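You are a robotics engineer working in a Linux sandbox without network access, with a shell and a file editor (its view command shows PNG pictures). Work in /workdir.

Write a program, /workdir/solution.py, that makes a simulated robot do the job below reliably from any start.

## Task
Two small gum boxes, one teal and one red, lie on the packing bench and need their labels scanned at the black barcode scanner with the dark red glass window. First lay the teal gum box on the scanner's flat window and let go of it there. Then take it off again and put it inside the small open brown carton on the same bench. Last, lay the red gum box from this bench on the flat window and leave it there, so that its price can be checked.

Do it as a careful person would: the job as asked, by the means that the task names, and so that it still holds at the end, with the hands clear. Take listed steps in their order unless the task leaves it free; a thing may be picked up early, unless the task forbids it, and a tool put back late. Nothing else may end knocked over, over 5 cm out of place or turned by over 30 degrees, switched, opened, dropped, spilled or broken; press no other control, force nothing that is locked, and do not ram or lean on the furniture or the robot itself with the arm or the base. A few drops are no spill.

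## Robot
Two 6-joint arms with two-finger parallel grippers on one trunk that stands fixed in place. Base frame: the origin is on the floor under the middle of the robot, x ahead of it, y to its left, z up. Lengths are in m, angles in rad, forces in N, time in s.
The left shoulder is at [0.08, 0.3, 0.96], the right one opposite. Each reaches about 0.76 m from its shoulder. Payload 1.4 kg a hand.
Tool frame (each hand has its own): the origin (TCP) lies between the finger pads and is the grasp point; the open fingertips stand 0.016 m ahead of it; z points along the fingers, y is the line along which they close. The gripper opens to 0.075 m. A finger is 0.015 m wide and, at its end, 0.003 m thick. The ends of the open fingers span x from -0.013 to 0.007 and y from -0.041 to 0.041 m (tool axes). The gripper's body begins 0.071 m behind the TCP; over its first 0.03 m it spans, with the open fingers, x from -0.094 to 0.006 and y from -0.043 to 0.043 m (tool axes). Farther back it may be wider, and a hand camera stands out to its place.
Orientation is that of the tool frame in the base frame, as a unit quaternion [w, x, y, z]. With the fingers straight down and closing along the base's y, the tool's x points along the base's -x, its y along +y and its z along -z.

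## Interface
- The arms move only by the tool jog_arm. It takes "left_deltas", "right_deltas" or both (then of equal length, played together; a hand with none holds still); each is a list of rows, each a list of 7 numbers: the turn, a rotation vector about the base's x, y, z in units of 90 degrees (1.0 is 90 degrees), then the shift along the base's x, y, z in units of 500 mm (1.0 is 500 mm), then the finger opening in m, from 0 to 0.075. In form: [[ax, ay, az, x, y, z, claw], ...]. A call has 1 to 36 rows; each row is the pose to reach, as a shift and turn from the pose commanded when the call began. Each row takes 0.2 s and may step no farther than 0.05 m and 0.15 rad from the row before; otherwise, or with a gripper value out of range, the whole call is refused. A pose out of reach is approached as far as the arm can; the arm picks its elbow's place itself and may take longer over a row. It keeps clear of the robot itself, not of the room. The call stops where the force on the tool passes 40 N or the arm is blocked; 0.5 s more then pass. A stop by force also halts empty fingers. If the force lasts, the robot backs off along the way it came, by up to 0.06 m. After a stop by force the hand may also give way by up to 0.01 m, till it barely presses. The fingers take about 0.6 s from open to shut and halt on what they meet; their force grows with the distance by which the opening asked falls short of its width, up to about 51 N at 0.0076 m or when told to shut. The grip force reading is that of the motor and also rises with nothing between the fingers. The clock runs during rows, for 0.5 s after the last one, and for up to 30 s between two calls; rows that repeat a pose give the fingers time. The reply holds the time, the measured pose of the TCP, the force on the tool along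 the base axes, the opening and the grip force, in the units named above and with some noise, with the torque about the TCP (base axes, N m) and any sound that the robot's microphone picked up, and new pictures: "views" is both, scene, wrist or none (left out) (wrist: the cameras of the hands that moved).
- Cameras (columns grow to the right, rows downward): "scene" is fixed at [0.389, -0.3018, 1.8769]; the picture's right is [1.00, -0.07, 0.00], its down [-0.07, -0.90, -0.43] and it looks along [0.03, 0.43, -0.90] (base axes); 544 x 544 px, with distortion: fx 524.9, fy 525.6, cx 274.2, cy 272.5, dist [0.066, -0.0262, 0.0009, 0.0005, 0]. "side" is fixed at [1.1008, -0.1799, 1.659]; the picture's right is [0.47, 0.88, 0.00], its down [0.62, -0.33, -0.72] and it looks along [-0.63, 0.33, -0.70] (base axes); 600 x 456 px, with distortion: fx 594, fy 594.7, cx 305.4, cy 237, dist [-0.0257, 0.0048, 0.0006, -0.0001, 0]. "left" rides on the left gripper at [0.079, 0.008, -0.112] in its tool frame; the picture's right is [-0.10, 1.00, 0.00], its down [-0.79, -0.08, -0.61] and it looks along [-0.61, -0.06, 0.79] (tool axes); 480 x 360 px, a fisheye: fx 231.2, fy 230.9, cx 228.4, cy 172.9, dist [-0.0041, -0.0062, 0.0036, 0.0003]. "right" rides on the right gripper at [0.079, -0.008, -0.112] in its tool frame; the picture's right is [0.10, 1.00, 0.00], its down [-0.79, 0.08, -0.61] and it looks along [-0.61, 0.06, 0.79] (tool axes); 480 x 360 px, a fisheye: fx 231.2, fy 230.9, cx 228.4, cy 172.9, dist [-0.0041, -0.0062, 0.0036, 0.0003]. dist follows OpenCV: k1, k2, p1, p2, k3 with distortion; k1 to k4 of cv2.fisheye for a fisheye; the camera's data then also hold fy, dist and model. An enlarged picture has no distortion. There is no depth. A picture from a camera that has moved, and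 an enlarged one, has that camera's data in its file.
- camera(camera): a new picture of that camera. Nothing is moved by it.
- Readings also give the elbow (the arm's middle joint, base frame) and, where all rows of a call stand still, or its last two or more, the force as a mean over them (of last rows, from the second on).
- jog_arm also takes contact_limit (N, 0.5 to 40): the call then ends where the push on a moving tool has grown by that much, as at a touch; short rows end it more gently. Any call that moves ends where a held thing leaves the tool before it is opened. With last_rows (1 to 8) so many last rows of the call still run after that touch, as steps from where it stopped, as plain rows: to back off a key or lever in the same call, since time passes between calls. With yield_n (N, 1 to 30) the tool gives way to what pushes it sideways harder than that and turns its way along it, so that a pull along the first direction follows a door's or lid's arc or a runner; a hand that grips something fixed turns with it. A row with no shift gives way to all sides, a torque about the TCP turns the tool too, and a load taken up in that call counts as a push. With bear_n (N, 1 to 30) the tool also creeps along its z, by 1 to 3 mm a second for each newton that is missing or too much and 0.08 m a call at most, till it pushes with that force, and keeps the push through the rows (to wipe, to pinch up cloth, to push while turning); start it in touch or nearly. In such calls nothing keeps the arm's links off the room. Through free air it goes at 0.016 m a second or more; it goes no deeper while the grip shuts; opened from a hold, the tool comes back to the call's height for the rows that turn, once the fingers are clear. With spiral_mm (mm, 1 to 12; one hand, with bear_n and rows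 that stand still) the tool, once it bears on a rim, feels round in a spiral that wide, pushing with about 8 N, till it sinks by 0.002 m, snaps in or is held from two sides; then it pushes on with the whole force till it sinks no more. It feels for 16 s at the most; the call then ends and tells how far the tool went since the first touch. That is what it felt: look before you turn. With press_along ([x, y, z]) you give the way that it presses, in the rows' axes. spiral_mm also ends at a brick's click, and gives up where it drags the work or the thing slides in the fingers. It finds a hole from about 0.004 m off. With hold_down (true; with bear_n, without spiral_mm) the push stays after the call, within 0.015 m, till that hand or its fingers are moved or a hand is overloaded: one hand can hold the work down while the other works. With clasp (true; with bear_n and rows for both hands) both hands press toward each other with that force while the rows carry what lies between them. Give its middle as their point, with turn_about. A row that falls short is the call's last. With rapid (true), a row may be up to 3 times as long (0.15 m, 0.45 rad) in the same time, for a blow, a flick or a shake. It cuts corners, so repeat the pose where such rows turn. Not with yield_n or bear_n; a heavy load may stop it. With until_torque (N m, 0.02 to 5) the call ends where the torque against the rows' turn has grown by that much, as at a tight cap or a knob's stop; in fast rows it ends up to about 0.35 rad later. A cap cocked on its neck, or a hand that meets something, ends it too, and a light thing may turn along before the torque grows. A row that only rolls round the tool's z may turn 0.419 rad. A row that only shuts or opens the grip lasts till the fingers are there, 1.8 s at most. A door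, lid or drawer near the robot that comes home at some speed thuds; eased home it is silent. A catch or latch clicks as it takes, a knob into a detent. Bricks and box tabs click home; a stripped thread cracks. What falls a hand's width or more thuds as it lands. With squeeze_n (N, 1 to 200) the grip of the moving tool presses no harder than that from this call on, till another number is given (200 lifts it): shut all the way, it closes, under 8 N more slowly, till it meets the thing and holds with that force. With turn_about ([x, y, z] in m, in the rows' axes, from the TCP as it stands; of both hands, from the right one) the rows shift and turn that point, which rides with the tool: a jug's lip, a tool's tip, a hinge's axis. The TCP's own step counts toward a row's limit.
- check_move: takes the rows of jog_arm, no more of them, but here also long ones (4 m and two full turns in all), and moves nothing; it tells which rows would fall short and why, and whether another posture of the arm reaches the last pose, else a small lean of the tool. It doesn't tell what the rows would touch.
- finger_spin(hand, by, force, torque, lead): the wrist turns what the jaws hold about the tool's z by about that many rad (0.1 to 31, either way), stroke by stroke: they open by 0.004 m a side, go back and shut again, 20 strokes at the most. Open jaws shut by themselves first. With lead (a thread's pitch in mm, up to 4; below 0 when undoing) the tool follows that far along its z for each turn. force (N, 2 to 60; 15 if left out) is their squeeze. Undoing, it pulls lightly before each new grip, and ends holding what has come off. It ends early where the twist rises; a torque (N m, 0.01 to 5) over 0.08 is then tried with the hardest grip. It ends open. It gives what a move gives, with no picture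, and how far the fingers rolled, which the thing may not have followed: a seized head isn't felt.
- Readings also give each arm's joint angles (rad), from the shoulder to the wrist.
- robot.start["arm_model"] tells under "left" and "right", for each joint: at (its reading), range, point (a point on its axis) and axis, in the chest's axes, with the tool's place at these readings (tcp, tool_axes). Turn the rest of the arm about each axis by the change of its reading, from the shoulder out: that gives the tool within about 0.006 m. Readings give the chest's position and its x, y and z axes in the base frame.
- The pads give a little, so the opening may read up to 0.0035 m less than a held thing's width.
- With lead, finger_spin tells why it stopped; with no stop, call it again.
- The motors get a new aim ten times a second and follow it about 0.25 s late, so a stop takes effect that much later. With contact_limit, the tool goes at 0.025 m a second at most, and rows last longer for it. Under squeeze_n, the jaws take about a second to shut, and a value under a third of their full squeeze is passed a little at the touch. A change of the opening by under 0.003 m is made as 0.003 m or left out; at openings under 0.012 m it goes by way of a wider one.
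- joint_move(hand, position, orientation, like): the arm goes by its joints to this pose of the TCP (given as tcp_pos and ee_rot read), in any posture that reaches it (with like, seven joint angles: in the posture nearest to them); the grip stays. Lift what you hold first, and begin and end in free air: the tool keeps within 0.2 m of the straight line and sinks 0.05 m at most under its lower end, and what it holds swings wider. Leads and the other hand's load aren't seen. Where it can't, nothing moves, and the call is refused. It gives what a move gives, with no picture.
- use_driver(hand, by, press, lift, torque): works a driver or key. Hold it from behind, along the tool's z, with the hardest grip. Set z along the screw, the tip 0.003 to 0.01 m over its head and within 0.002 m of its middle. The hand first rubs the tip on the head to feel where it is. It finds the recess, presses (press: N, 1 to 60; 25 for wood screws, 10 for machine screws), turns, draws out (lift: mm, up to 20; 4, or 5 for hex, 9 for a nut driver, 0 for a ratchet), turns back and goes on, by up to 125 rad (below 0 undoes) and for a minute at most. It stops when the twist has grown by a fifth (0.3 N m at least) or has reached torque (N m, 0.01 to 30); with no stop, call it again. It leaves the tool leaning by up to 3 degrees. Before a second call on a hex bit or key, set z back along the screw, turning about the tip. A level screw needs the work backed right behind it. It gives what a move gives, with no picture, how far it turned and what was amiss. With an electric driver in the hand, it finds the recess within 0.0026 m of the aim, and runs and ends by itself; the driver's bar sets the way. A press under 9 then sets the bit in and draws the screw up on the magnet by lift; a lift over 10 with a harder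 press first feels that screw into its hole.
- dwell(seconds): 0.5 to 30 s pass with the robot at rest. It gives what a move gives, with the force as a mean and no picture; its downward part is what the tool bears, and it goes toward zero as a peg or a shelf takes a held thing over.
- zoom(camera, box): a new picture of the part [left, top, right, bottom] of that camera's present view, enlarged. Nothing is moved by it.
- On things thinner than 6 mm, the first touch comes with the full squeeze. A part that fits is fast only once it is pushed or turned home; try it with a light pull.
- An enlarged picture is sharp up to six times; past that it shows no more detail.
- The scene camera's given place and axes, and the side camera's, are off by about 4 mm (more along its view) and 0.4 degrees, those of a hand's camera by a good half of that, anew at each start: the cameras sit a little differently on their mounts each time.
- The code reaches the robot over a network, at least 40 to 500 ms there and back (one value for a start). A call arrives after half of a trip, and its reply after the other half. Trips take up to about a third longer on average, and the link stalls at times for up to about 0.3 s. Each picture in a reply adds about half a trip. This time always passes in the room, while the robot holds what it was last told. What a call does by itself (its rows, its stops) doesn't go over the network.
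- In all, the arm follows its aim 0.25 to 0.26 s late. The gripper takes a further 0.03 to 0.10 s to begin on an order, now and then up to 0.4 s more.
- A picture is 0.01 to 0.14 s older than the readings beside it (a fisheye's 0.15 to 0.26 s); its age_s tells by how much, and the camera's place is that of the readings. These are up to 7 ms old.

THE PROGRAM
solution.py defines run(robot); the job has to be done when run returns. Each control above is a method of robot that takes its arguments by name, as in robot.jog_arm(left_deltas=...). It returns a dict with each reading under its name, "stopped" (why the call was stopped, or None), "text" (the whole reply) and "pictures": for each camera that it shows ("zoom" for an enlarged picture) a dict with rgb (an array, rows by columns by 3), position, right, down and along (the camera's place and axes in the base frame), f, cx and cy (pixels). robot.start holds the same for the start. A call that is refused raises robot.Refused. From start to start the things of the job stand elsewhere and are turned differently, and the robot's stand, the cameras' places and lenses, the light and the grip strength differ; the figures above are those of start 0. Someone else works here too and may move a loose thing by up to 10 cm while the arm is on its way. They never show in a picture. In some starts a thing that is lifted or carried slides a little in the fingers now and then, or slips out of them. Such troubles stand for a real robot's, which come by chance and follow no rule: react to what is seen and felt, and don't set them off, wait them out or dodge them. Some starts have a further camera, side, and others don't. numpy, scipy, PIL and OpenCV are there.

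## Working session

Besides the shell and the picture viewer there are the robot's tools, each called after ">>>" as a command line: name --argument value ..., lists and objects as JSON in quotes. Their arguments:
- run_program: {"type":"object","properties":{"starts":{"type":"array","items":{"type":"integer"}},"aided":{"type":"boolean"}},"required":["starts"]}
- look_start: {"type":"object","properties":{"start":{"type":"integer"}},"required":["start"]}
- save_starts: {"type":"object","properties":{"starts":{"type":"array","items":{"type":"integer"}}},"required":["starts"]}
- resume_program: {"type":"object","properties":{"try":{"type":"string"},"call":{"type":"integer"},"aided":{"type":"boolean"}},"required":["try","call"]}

Start 0 reads:
t: 0.0
left_tcp_pos: [0.3976, 0.2991, 0.8856]
left_ee_rot: [0.002, 0.003, 1.0, -0.003]
left_ft_force: [0.9, 0.3, 0.0]
left_moment: [0.0, 0.02, 0.02]
left_grip_width: 0.0749
left_finger_force: 0.0
left_joint angles: [0.0, 0.466, 0.0, 1.625, 1.047, 1.564, -0.005]
left_elbow: [0.1989, 0.2999, 1.1961]
right_tcp_pos: [0.3983, -0.2997, 0.8849]
right_ee_rot: [0.003, -0.001, 1.0, 0.004]
right_ft_force: [-0.3, 0.4, -0.1]
right_moment: [0.03, -0.02, -0.02]
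right_grip_width: 0.0749
right_finger_force: 0.2
right_joint angles: [-0.002, 0.466, 0.0, 1.628, 1.04, 1.564, -0.003]
right_elbow: [0.1991, -0.3001, 1.1959]
chest position: [0.0, 0.0, 0.9602]
chest axes: [[1.0, 0.0, 0.0], [0.0, 1.0, 0.0], [0.0, 0.0, 1.0]]
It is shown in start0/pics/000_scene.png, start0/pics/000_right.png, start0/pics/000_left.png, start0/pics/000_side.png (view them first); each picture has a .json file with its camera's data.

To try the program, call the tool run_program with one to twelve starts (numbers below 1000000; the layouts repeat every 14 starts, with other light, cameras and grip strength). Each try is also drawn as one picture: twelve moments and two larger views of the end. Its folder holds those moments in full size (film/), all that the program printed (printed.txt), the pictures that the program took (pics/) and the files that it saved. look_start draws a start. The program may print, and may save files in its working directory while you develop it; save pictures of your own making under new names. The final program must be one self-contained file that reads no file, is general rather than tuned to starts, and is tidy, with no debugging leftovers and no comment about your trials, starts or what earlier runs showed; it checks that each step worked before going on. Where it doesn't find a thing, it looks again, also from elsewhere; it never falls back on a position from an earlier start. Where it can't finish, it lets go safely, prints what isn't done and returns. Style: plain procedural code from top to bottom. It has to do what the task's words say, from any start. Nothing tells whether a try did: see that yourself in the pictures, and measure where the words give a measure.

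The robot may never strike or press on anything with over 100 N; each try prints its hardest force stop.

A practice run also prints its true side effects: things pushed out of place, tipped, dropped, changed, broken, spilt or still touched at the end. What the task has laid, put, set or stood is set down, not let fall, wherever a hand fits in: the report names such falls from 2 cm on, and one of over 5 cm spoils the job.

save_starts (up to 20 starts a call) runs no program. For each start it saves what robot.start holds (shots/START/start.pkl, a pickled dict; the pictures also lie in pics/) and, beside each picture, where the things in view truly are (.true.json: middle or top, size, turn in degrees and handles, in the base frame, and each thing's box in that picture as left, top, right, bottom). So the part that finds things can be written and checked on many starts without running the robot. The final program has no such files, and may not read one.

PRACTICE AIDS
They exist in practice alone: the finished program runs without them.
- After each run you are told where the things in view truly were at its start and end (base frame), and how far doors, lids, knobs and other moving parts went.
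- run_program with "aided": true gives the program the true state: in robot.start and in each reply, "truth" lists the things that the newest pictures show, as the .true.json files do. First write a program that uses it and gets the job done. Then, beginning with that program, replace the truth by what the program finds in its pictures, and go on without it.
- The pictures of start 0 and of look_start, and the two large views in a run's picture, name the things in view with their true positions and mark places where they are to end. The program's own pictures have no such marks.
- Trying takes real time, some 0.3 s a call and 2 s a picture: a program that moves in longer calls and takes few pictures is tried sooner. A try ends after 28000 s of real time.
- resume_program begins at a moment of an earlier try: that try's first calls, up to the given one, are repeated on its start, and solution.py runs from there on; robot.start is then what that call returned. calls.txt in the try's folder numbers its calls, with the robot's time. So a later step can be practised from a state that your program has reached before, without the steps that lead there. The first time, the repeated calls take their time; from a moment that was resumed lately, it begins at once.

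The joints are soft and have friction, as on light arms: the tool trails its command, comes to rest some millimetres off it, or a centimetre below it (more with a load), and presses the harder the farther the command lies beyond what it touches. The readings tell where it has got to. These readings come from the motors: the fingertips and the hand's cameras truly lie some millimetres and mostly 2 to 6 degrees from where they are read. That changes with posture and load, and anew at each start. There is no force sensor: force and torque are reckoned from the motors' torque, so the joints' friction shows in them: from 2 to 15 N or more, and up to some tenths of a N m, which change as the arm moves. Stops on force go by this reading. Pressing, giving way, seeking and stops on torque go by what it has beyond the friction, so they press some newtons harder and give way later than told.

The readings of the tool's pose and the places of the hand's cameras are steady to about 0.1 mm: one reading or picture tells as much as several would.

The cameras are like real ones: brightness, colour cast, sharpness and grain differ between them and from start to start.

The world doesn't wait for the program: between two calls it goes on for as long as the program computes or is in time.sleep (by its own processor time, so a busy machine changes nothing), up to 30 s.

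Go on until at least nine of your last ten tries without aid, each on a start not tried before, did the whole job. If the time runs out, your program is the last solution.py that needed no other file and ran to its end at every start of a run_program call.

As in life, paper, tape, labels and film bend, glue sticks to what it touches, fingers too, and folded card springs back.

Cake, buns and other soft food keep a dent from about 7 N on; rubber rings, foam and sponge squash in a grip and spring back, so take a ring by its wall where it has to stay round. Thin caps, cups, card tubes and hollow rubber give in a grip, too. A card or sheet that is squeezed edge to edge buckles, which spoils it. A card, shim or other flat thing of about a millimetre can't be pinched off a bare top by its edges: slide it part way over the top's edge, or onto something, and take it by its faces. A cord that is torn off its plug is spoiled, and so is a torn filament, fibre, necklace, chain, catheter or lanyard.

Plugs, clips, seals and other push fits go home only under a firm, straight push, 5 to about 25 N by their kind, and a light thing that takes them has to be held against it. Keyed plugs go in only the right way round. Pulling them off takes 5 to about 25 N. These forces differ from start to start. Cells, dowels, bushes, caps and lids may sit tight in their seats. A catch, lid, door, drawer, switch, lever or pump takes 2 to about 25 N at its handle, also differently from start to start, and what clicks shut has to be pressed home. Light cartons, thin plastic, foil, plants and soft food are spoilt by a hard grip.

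```bash
cd /workdir; ls -laR . | head -50; cat start0/pics/*.json; nproc; python3 -c "import cv2,scipy,numpy;print(cv2.__version__,scipy.__version__,numpy.__version__)"
```

```text
.:
total 16
drwxr-xr-x  4 agent agent 4096 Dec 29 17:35 .
drwxr-xr-x 22 root  root  4096 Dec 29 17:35 ..
drwxr-xr-x  2 agent agent 4096 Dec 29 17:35 pics
drwxr-xr-x  3 agent agent 4096 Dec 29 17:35 start0

./pics:
total 8
drwxr-xr-x 2 agent agent 4096 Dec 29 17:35 .
drwxr-xr-x 4 agent agent 4096 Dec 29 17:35 ..

./start0:
total 12
drwxr-xr-x 3 agent agent 4096 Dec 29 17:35 .
drwxr-xr-x 4 agent agent 4096 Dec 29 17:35 ..
drwxr-xr-x 2 agent agent 4096 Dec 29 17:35 pics

./start0/pics:
total 1200
drwxr-xr-x 2 agent agent   4096 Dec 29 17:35 .
drwxr-xr-x 3 agent agent   4096 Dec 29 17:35 ..
-rw-r--r-- 1 agent agent    277 Jan  1  1970 000_left.json
-rw-r--r-- 1 agent agent 229588 Jan  1  1970 000_left.png
-rw-r--r-- 1 agent agent    275 Jan  1  1970 000_right.json
-rw-r--r-- 1 agent agent 222906 Jan  1  1970 000_right.png
-rw-r--r-- 1 agent agent    274 Jan  1  1970 000_scene.json
-rw-r--r-- 1 agent agent 350234 Jan  1  1970 000_scene.png
-rw-r--r-- 1 agent agent    275 Jan  1  1970 000_side.json
-rw-r--r-- 1 agent agent 392495 Jan  1  1970 000_side.png
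{"position": [0.3173, 0.3084, 0.9975], "right": [0.1025, 0.9947, -0.0054], "down": [0.7845, -0.0775, 0.6153], "along": [0.6116, -0.0672, -0.7883], "f": 231.2, "cx": 228.4, "cy": 172.9, "fy": 230.9, "dist": [-0.0041, -0.0062, 0.0036, 0.0003], "model": "fisheye", "age_s": 0.218}{"position": [0.3175, -0.3088, 0.9959], "right": [-0.1004, 0.995, 0.0069], "down": [0.7827, 0.0746, 0.6179], "along": [0.6143, 0.0674, -0.7862], "f": 231.2, "cx": 228.4, "cy": 172.9, "fy": 230.9, "dist": [-0.0041, -0.0062, 0.0036, 0.0003], "model": "fisheye", "age_s": 0.234}{"position": [0.389, -0.3018, 1.8769], "right": [0.9973, -0.0732, 0.0], "down": [-0.066, -0.8992, -0.4325], "along": [0.0317, 0.4314, -0.9016], "f": 524.9, "cx": 274.2, "cy": 272.5, "fy": 525.6, "dist": [0.066, -0.0262, 0.0009, 0.0005, 0], "model": "radial", "age_s": 0.044}{"position": [1.1008, -0.1799, 1.659], "right": [0.466, 0.8848, 0.0], "down": [0.6179, -0.3254, -0.7157], "along": [-0.6333, 0.3335, -0.6984], "f": 594.0, "cx": 305.4, "cy": 237.0, "fy": 594.7, "dist": [-0.0257, 0.0048, 0.0006, -0.0001, 0], "model": "radial", "age_s": 0.029}2
4.12.0 1.16.1 2.3.5
```

View /workdir/start0/pics/000_scene.png

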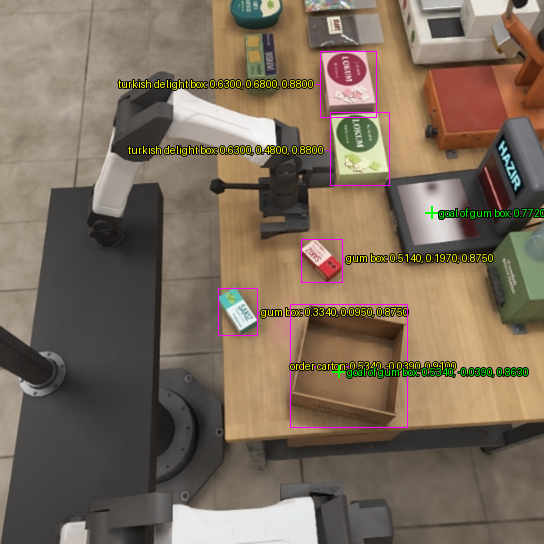

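View /workdir/start0/pics/000_right.png

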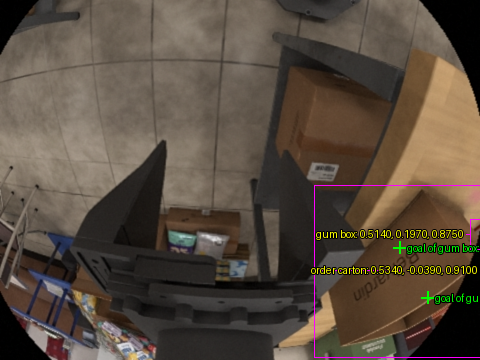

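View /workdir/start0/pics/000_left.png

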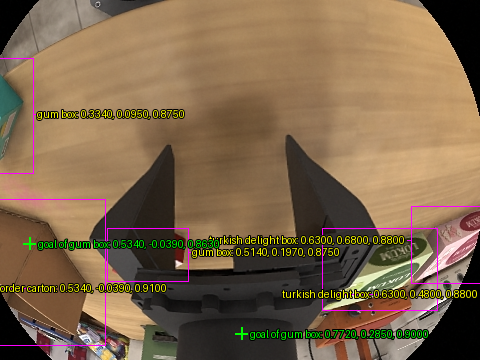

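View /workdir/start0/pics/000_side.png

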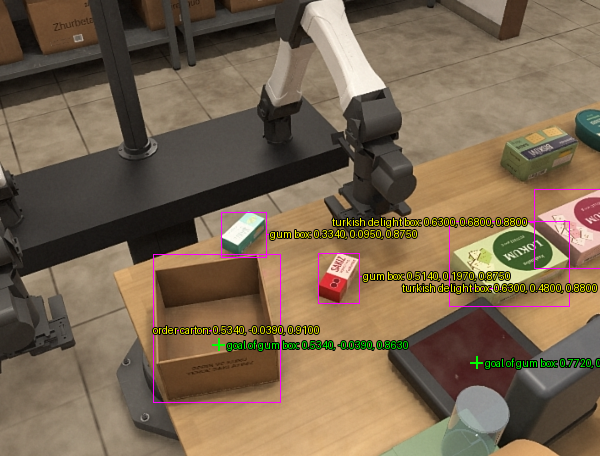

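>>> save_starts --starts '[0,1,2,3,4,5,6,7,8,9,10,11,12,13,14,15,16,17,18,19]'

```text
shots/0: start.pkl, pics/000_scene.true.json, pics/000_right.true.json, pics/000_left.true.json, pics/000_side.true.json
shots/1: start.pkl, pics/000_scene.true.json, pics/000_right.true.json, pics/000_left.true.json, pics/000_side.true.json
shots/2: start.pkl, pics/000_scene.true.json, pics/000_right.true.json, pics/000_left.true.json, pics/000_side.true.json
shots/3: start.pkl, pics/000_scene.true.json, pics/000_right.true.json, pics/000_left.true.json, pics/000_side.true.json
shots/4: start.pkl, pics/000_scene.true.json, pics/000_right.true.json, pics/000_left.true.json, pics/000_side.true.json
shots/5: start.pkl, pics/000_scene.true.json, pics/000_right.true.json, pics/000_left.true.json, pics/000_side.true.json
shots/6: start.pkl, pics/000_scene.true.json, pics/000_right.true.json, pics/000_left.true.json, pics/000_side.true.json
shots/7: start.pkl, pics/000_scene.true.json, pics/000_right.true.json, pics/000_left.true.json, pics/000_side.true.json
shots/8: start.pkl, pics/000_scene.true.json, pics/000_right.true.json, pics/000_left.true.json, pics/000_side.true.json
shots/9: start.pkl, pics/000_scene.true.json, pics/000_right.true.json, pics/000_left.true.json, pics/000_side.true.json
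shots/10: start.pkl, pics/000_scene.true.json, pics/000_right.true.json, pics/000_left.true.json, pics/000_side.true.json
shots/11: start.pkl, pics/000_scene.true.json, pics/000_right.true.json, pics/000_left.true.json, pics/000_side.true.json
shots/12: start.pkl, pics/000_scene.true.json, pics/000_right.true.json, pics/000_left.true.json, pics/000_side.true.json
shots/13: start.pkl, pics/000_scene.true.json, pics/000_right.true.json, pics/000_left.true.json, pics/000_side.true.json
shots/14: start.pkl, pics/000_scene.true.json, pics/000_right.true.json, pics/000_left.true.json, pics/000_side.true.json
shots/15: start.pkl, pics/000_scene.true.json, pics/000_right.true.json, pics/000_left.true.json, pics/000_side.true.json
shots/16: start.pkl, pics/000_scene.true.json, pics/000_right.true.json, pics/000_left.true.json, pics/000_side.true.json
shots/17: start.pkl, pics/000_scene.true.json, pics/000_right.true.json, pics/000_left.true.json, pics/000_side.true.json
shots/18: start.pkl, pics/000_scene.true.json, pics/000_right.true.json, pics/000_left.true.json, pics/000_side.true.json
shots/19: start.pkl, pics/000_scene.true.json, pics/000_right.true.json, pics/000_left.true.json, pics/000_side.true.json
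```

```bash
cd /workdir; ls shots/0 shots/0/pics; cat shots/0/pics/000_scene.true.json; echo; python3 -c "
import pickle
d=pickle.load(open('shots/0/start.pkl','rb'))
for k,v in d.items():
    if k=='pictures':
        for c,p in v.items(): print(c,{a:(b if a!='rgb' else b.shape) for a,b in p.items()})
    else: print(k,repr(v))
"
python3 -c "
from PIL import Image
import os
for cam in ['scene','side']:
  for g in range(2):
    ims=[Image.open(f'shots/{i}/pics/000_{cam}.png') if os.path.exists(f'shots/{i}/pics/000_{cam}.png') else Image.new('RGB',(10,10)) for i in range(g*9,g*9+9)]
    W=max(i.width for i in ims);H=max(i.height for i in ims)
    m=Image.new('RGB',(3*W,3*H))
    for k,i in enumerate(ims): m.paste(i,((k%3)*W,(k//3)*H))
    m.save(f'pics/m_{cam}{g}.png')
"
```

```text
shots/0:
pics
start.pkl

shots/0/pics:
000_left.json
000_left.png
000_left.true.json
000_right.json
000_right.png
000_right.true.json
000_scene.json
000_scene.png
000_scene.true.json
000_side.json
000_side.png
000_side.true.json
{"time_s": 0.0, "things": [{"name": "gum box", "centre": [0.334, 0.095, 0.875], "size": [0.085, 0.04, 0.03], "yaw": -61.0, "tilt": 0, "foot_top_z": [0.86, 0.89], "box": [218, 288, 257, 335]}, {"name": "price checker window", "top": [0.772, 0.285, 0.9], "size": [0.19, 0.18], "yaw": -86.0}, {"name": "order carton", "top": [0.534, -0.039, 0.863], "size": [0.156, 0.146], "yaw": -16.0}, {"name": "gum box", "centre": [0.514, 0.197, 0.875], "size": [0.085, 0.04, 0.03], "yaw": 127.0, "tilt": 0, "foot_top_z": [0.86, 0.89], "box": [301, 239, 342, 282]}, {"name": "order carton", "centre": [0.534, -0.039, 0.91], "size": [0.18, 0.17, 0.1], "yaw": -16.0, "tilt": 0, "foot_top_z": [0.86, 0.96], "box": [290, 304, 407, 427]}, {"name": "turkish delight box", "centre": [0.63, 0.48, 0.88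], "size": [0.17, 0.11, 0.04], "yaw": -90.0, "tilt": 0, "foot_top_z": [0.86, 0.9], "box": [330, 112, 389, 185]}, {"name": "turkish delight box", "centre": [0.63, 0.68, 0.88], "size": [0.17, 0.11, 0.04], "yaw": -90.0, "tilt": 0, "foot_top_z": [0.86, 0.9], "box": [320, 51, 376, 117]}]}
stopped None
text 't: 0.0\nleft_tcp_pos: [0.3976, 0.2991, 0.8856]\nleft_ee_rot: [0.002, 0.003, 1.0, -0.003]\nleft_ft_force: [0.9, 0.3, 0.0]\nleft_moment: [0.0, 0.02, 0.02]\nleft_grip_width: 0.0749\nleft_finger_force: 0.0\nleft_joint angles: [0.0, 0.466, 0.0, 1.625, 1.047, 1.564, -0.005]\nleft_elbow: [0.1989, 0.2999, 1.1961]\nright_tcp_pos: [0.3983, -0.2997, 0.8849]\nright_ee_rot: [0.003, -0.001, 1.0, 0.004]\nright_ft_force: [-0.3, 0.4, -0.1]\nright_moment: [0.03, -0.02, -0.02]\nright_grip_width: 0.0749\nright_finger_force: 0.2\nright_joint angles: [-0.002, 0.466, 0.0, 1.628, 1.04, 1.564, -0.003]\nright_elbow: [0.1991, -0.3001, 1.1959]\nchest position: [0.0, 0.0, 0.9602]\nchest axes: [[1.0, 0.0, 0.0], [0.0, 1.0, 0.0], [0.0, 0.0, 1.0]]'
t 0.0
left_tcp_pos [0.3976, 0.2991, 0.8856]
left_ee_rot [0.002, 0.003, 1.0, -0.003]
left_ft_force [0.9, 0.3, 0.0]
left_moment [0.0, 0.02, 0.02]
left_grip_width 0.0749
left_finger_force 0.0
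left_joint angles [0.0, 0.466, 0.0, 1.625, 1.047, 1.564, -0.005]
left_elbow [0.1989, 0.2999, 1.1961]
right_tcp_pos [0.3983, -0.2997, 0.8849]
right_ee_rot [0.003, -0.001, 1.0, 0.004]
right_ft_force [-0.3, 0.4, -0.1]
right_moment [0.03, -0.02, -0.02]
right_grip_width 0.0749
right_finger_force 0.2
right_joint angles [-0.002, 0.466, 0.0, 1.628, 1.04, 1.564, -0.003]
right_elbow [0.1991, -0.3001, 1.1959]
chest position [0.0, 0.0, 0.9602]
chest axes [[1.0, 0.0, 0.0], [0.0, 1.0, 0.0], [0.0, 0.0, 1.0]]
scene {'position': array([ 0.389 , -0.3018,  1.8769]), 'right': array([ 0.9973, -0.0732,  0.    ]), 'down': array([-0.066 , -0.8992, -0.4325]), 'along': array([ 0.0317,  0.4314, -0.9016]), 'f': 524.9, 'cx': 274.2, 'cy': 272.5, 'fy': 525.6, 'dist': array([ 0.066 , -0.0262,  0.0009,  0.0005,  0.    ]), 'model': 'radial', 'age_s': 0.044, 'rgb': (544, 544, 3)}
right {'position': array([ 0.3175, -0.3088,  0.9959]), 'right': array([-0.1004,  0.995 ,  0.0069]), 'down': array([0.7827, 0.0746, 0.6179]), 'along': array([ 0.6143,  0.0674, -0.7862]), 'f': 231.2, 'cx': 228.4, 'cy': 172.9, 'fy': 230.9, 'dist': array([-0.0041, -0.0062,  0.0036,  0.0003]), 'model': 'fisheye', 'age_s': 0.234, 'rgb': (360, 480, 3)}
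left {'position': array([0.3173, 0.3084, 0.9975]), 'right': array([ 0.1025,  0.9947, -0.0054]), 'down': array([ 0.7845, -0.0775,  0.6153]), 'along': array([ 0.6116, -0.0672, -0.7883]), 'f': 231.2, 'cx': 228.4, 'cy': 172.9, 'fy': 230.9, 'dist': array([-0.0041, -0.0062,  0.0036,  0.0003]), 'model': 'fisheye', 'age_s': 0.218, 'rgb': (360, 480, 3)}
side {'position': array([ 1.1008, -0.1799,  1.659 ]), 'right': array([0.466 , 0.8848, 0.    ]), 'down': array([ 0.6179, -0.3254, -0.7157]), 'along': array([-0.6333,  0.3335, -0.6984]), 'f': 594.0, 'cx': 305.4, 'cy': 237.0, 'fy': 594.7, 'dist': array([-0.0257,  0.0048,  0.0006, -0.0001,  0.    ]), 'model': 'radial', 'age_s': 0.029, 'rgb': (456, 600, 3)}
arm_model {'left': {'at': [0.00035, 0.46583, 0.0, 1.6256, 1.04737, 1.56416, -0.00489], 'range': [[-2.58309, 3.01942], [-1.53589, 2.05949], [0.0, 0.0], [0.03491, 3.05433], [-1.53589, 1.53589], [0.03491, 3.10669], [-2.05949, 2.05949]], 'point': [[0.06, 0.3, -0.0409], [0.08, 0.3, 0.0], [0.08, 0.3, 0.0], [0.1986, 0.2999, 0.2359], [0.441, 0.2998, 0.1661], [0.4807, 0.2998, 0.0922], [0.4413, 0.2996, 0.0568]], 'axis': [[0.0, 0.0, -1.0], [0.0004, 1.0, 0.0], [0.0, 0.0, 0.0], [0.0004, 1.0, 0.0], [0.0004, 1.0, 0.0], [1.0, -0.0004, 0.0027], [-0.0027, 0.0067, 1.0]], 'slides': [False, False, False, False, False, False, False], 'tcp': [0.3976, 0.299, -0.0744], 'tool_axes': [[-1.0, 0.0052, -0.0028], [0.0052, 1.0, -0.0067], [0.0027, -0.0067, -1.0]]}, 'right': {'at': [-0.00175, 0.46635, 0.0, 1.62874, 1.04039, 1.56382, -0.00436], 'range': [[-2.58309, 3.01942], [-1.53589, 2.05949], [0.0, 0.0], [0.03491, 3.05433], [-1.53589, 1.53589], [0.03491, 3.10669], [-2.05949, 2.05949]], 'point': [[0.06, -0.3, -0.0409], [0.08, -0.3, 0.0], [0.08, -0.3, 0.0], [0.1987, -0.3002, 0.2358], [0.4408, -0.3006, 0.1651], [0.4808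, -0.3007, 0.0914], [0.4415, -0.3004, 0.0558]], 'axis': [[0.0, 0.0, 1.0], [0.0017, 1.0, 0.0], [0.0, 0.0, 0.0], [0.0017, 1.0, 0.0], [0.0017, 1.0, 0.0], [-1.0, 0.0017, -0.0061], [0.0061, 0.007, -1.0]], 'slides': [False, False, False, False, False, False, False], 'tcp': [0.3983, -0.2996, -0.0754], 'tool_axes': [[-1.0, -0.0026, -0.0061], [-0.0026, 1.0, 0.0069], [0.0061, 0.007, -1.0]]}}
```

View /workdir/pics/m_scene0.png

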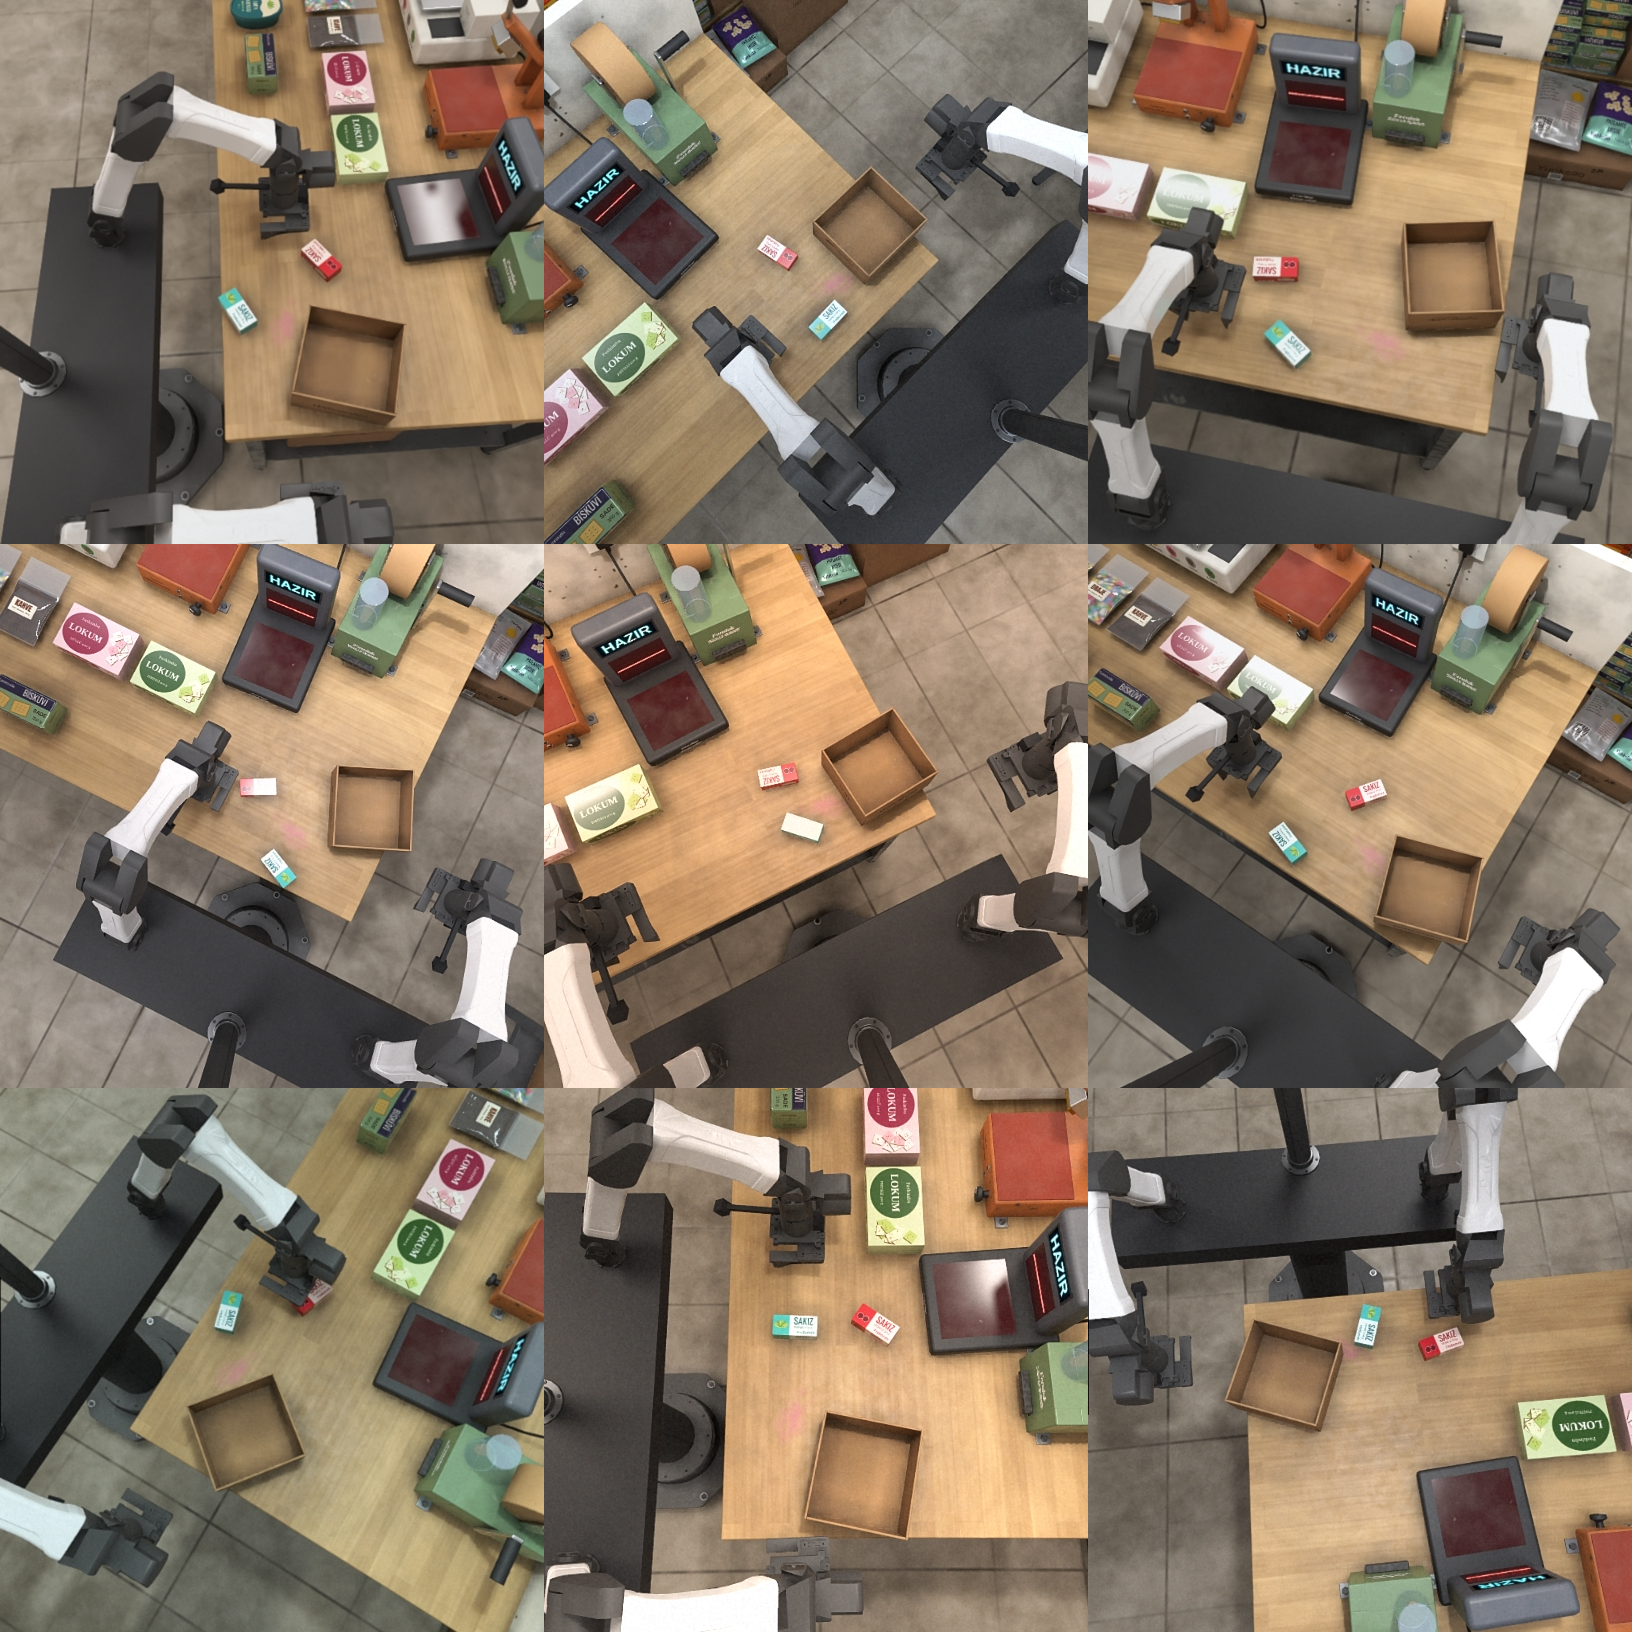

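View /workdir/pics/m_scene1.png

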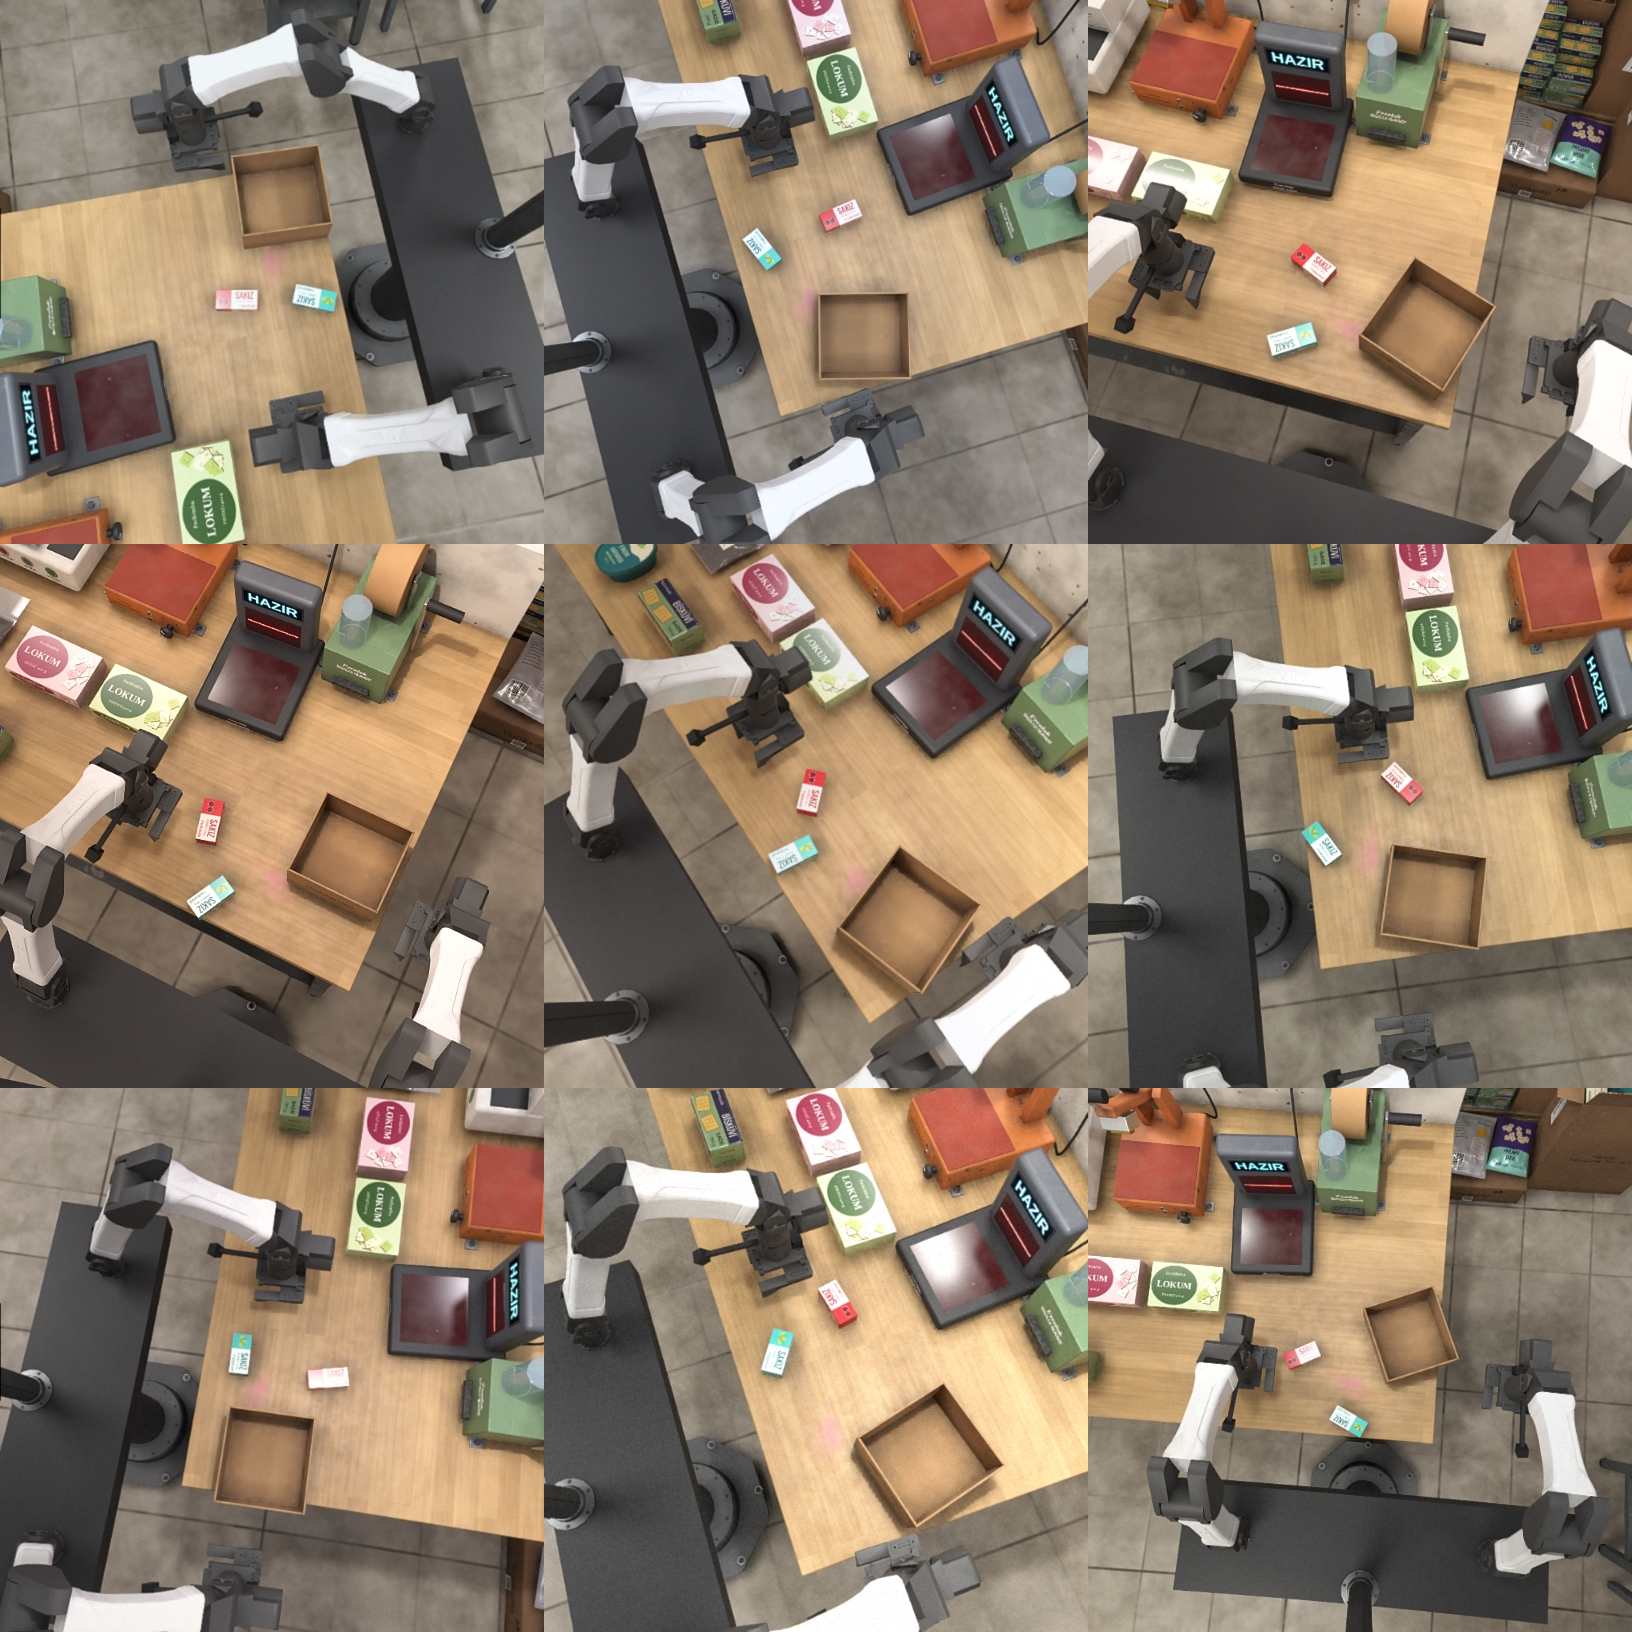

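```bash
cd /workdir; python3 -c "
import pickle,json,numpy as np
for i in range(20):
    d=pickle.load(open(f'shots/{i}/start.pkl','rb'))
    print(i,d['left_tcp_pos'],d['right_tcp_pos'],d['chest position'],list(d['pictures']),d['pictures']['scene']['position'],d['pictures']['scene']['f'],d['pictures']['scene']['rgb'].shape)
    seen={}
    for c in d['pictures']:
        for t in json.load(open(f'shots/{i}/pics/000_{c}.true.json'))['things']:
            seen[(t['name'],tuple(t.get('centre',t.get('top'))))]=t
    for t in sorted(seen.values(),key=lambda t:t['name']):
        if 'turk' in t['name']: continue
        print('    ',t['name'],t.get('centre',t.get('top')),t['size'],t['yaw'])
"
```

```text
0 [0.3976, 0.2991, 0.8856] [0.3983, -0.2997, 0.8849] [0.0, 0.0, 0.9602] ['scene', 'right', 'left', 'side'] [ 0.389  -0.3018  1.8769] 524.9 (544, 544, 3)
     gum box [0.334, 0.095, 0.875] [0.085, 0.04, 0.03] -61.0
     gum box [0.514, 0.197, 0.875] [0.085, 0.04, 0.03] 127.0
     order carton [0.534, -0.039, 0.863] [0.156, 0.146] -16.0
     order carton [0.534, -0.039, 0.91] [0.18, 0.17, 0.1] -16.0
     price checker window [0.772, 0.285, 0.9] [0.19, 0.18] -86.0
1 [0.3975, 0.303, 0.8854] [0.396, -0.2994, 0.8842] [0.0002, -0.0003, 0.9602] ['scene', 'right', 'left', 'side'] [0.3293 0.2201 1.8965] 456.0 (544, 544, 3)
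     biscuit pack [0.42, 0.75, 0.891] [0.145, 0.075, 0.062] -90.0
     gum box [0.38, 0.135, 0.875] [0.085, 0.04, 0.03] -88.0
     gum box [0.569, 0.11, 0.875] [0.085, 0.04, 0.03] 12.0
     order carton [0.465, -0.072, 0.863] [0.156, 0.146] 90.0
     order carton [0.465, -0.072, 0.91] [0.18, 0.17, 0.1] 90.0
     price checker window [0.772, 0.285, 0.9] [0.19, 0.18] -86.0
2 [0.3965, 0.2975, 0.8864] [0.3979, -0.2993, 0.8854] [-0.0, 0.0001, 0.9601] ['scene', 'right', 'left', 'side'] [ 0.0508 -0.0777  2.1754] 719.7 (544, 544, 3)
     biscuit pack [0.42, 0.65, 0.891] [0.145, 0.075, 0.062] -90.0Traceback (most recent call last):
  File "<string>", line 12, in <module>
    print('    ',t['name'],t.get('centre',t.get('top')),t['size'],t['yaw'])
                                                        ~^^^^^^^^
KeyError: 'size'
```

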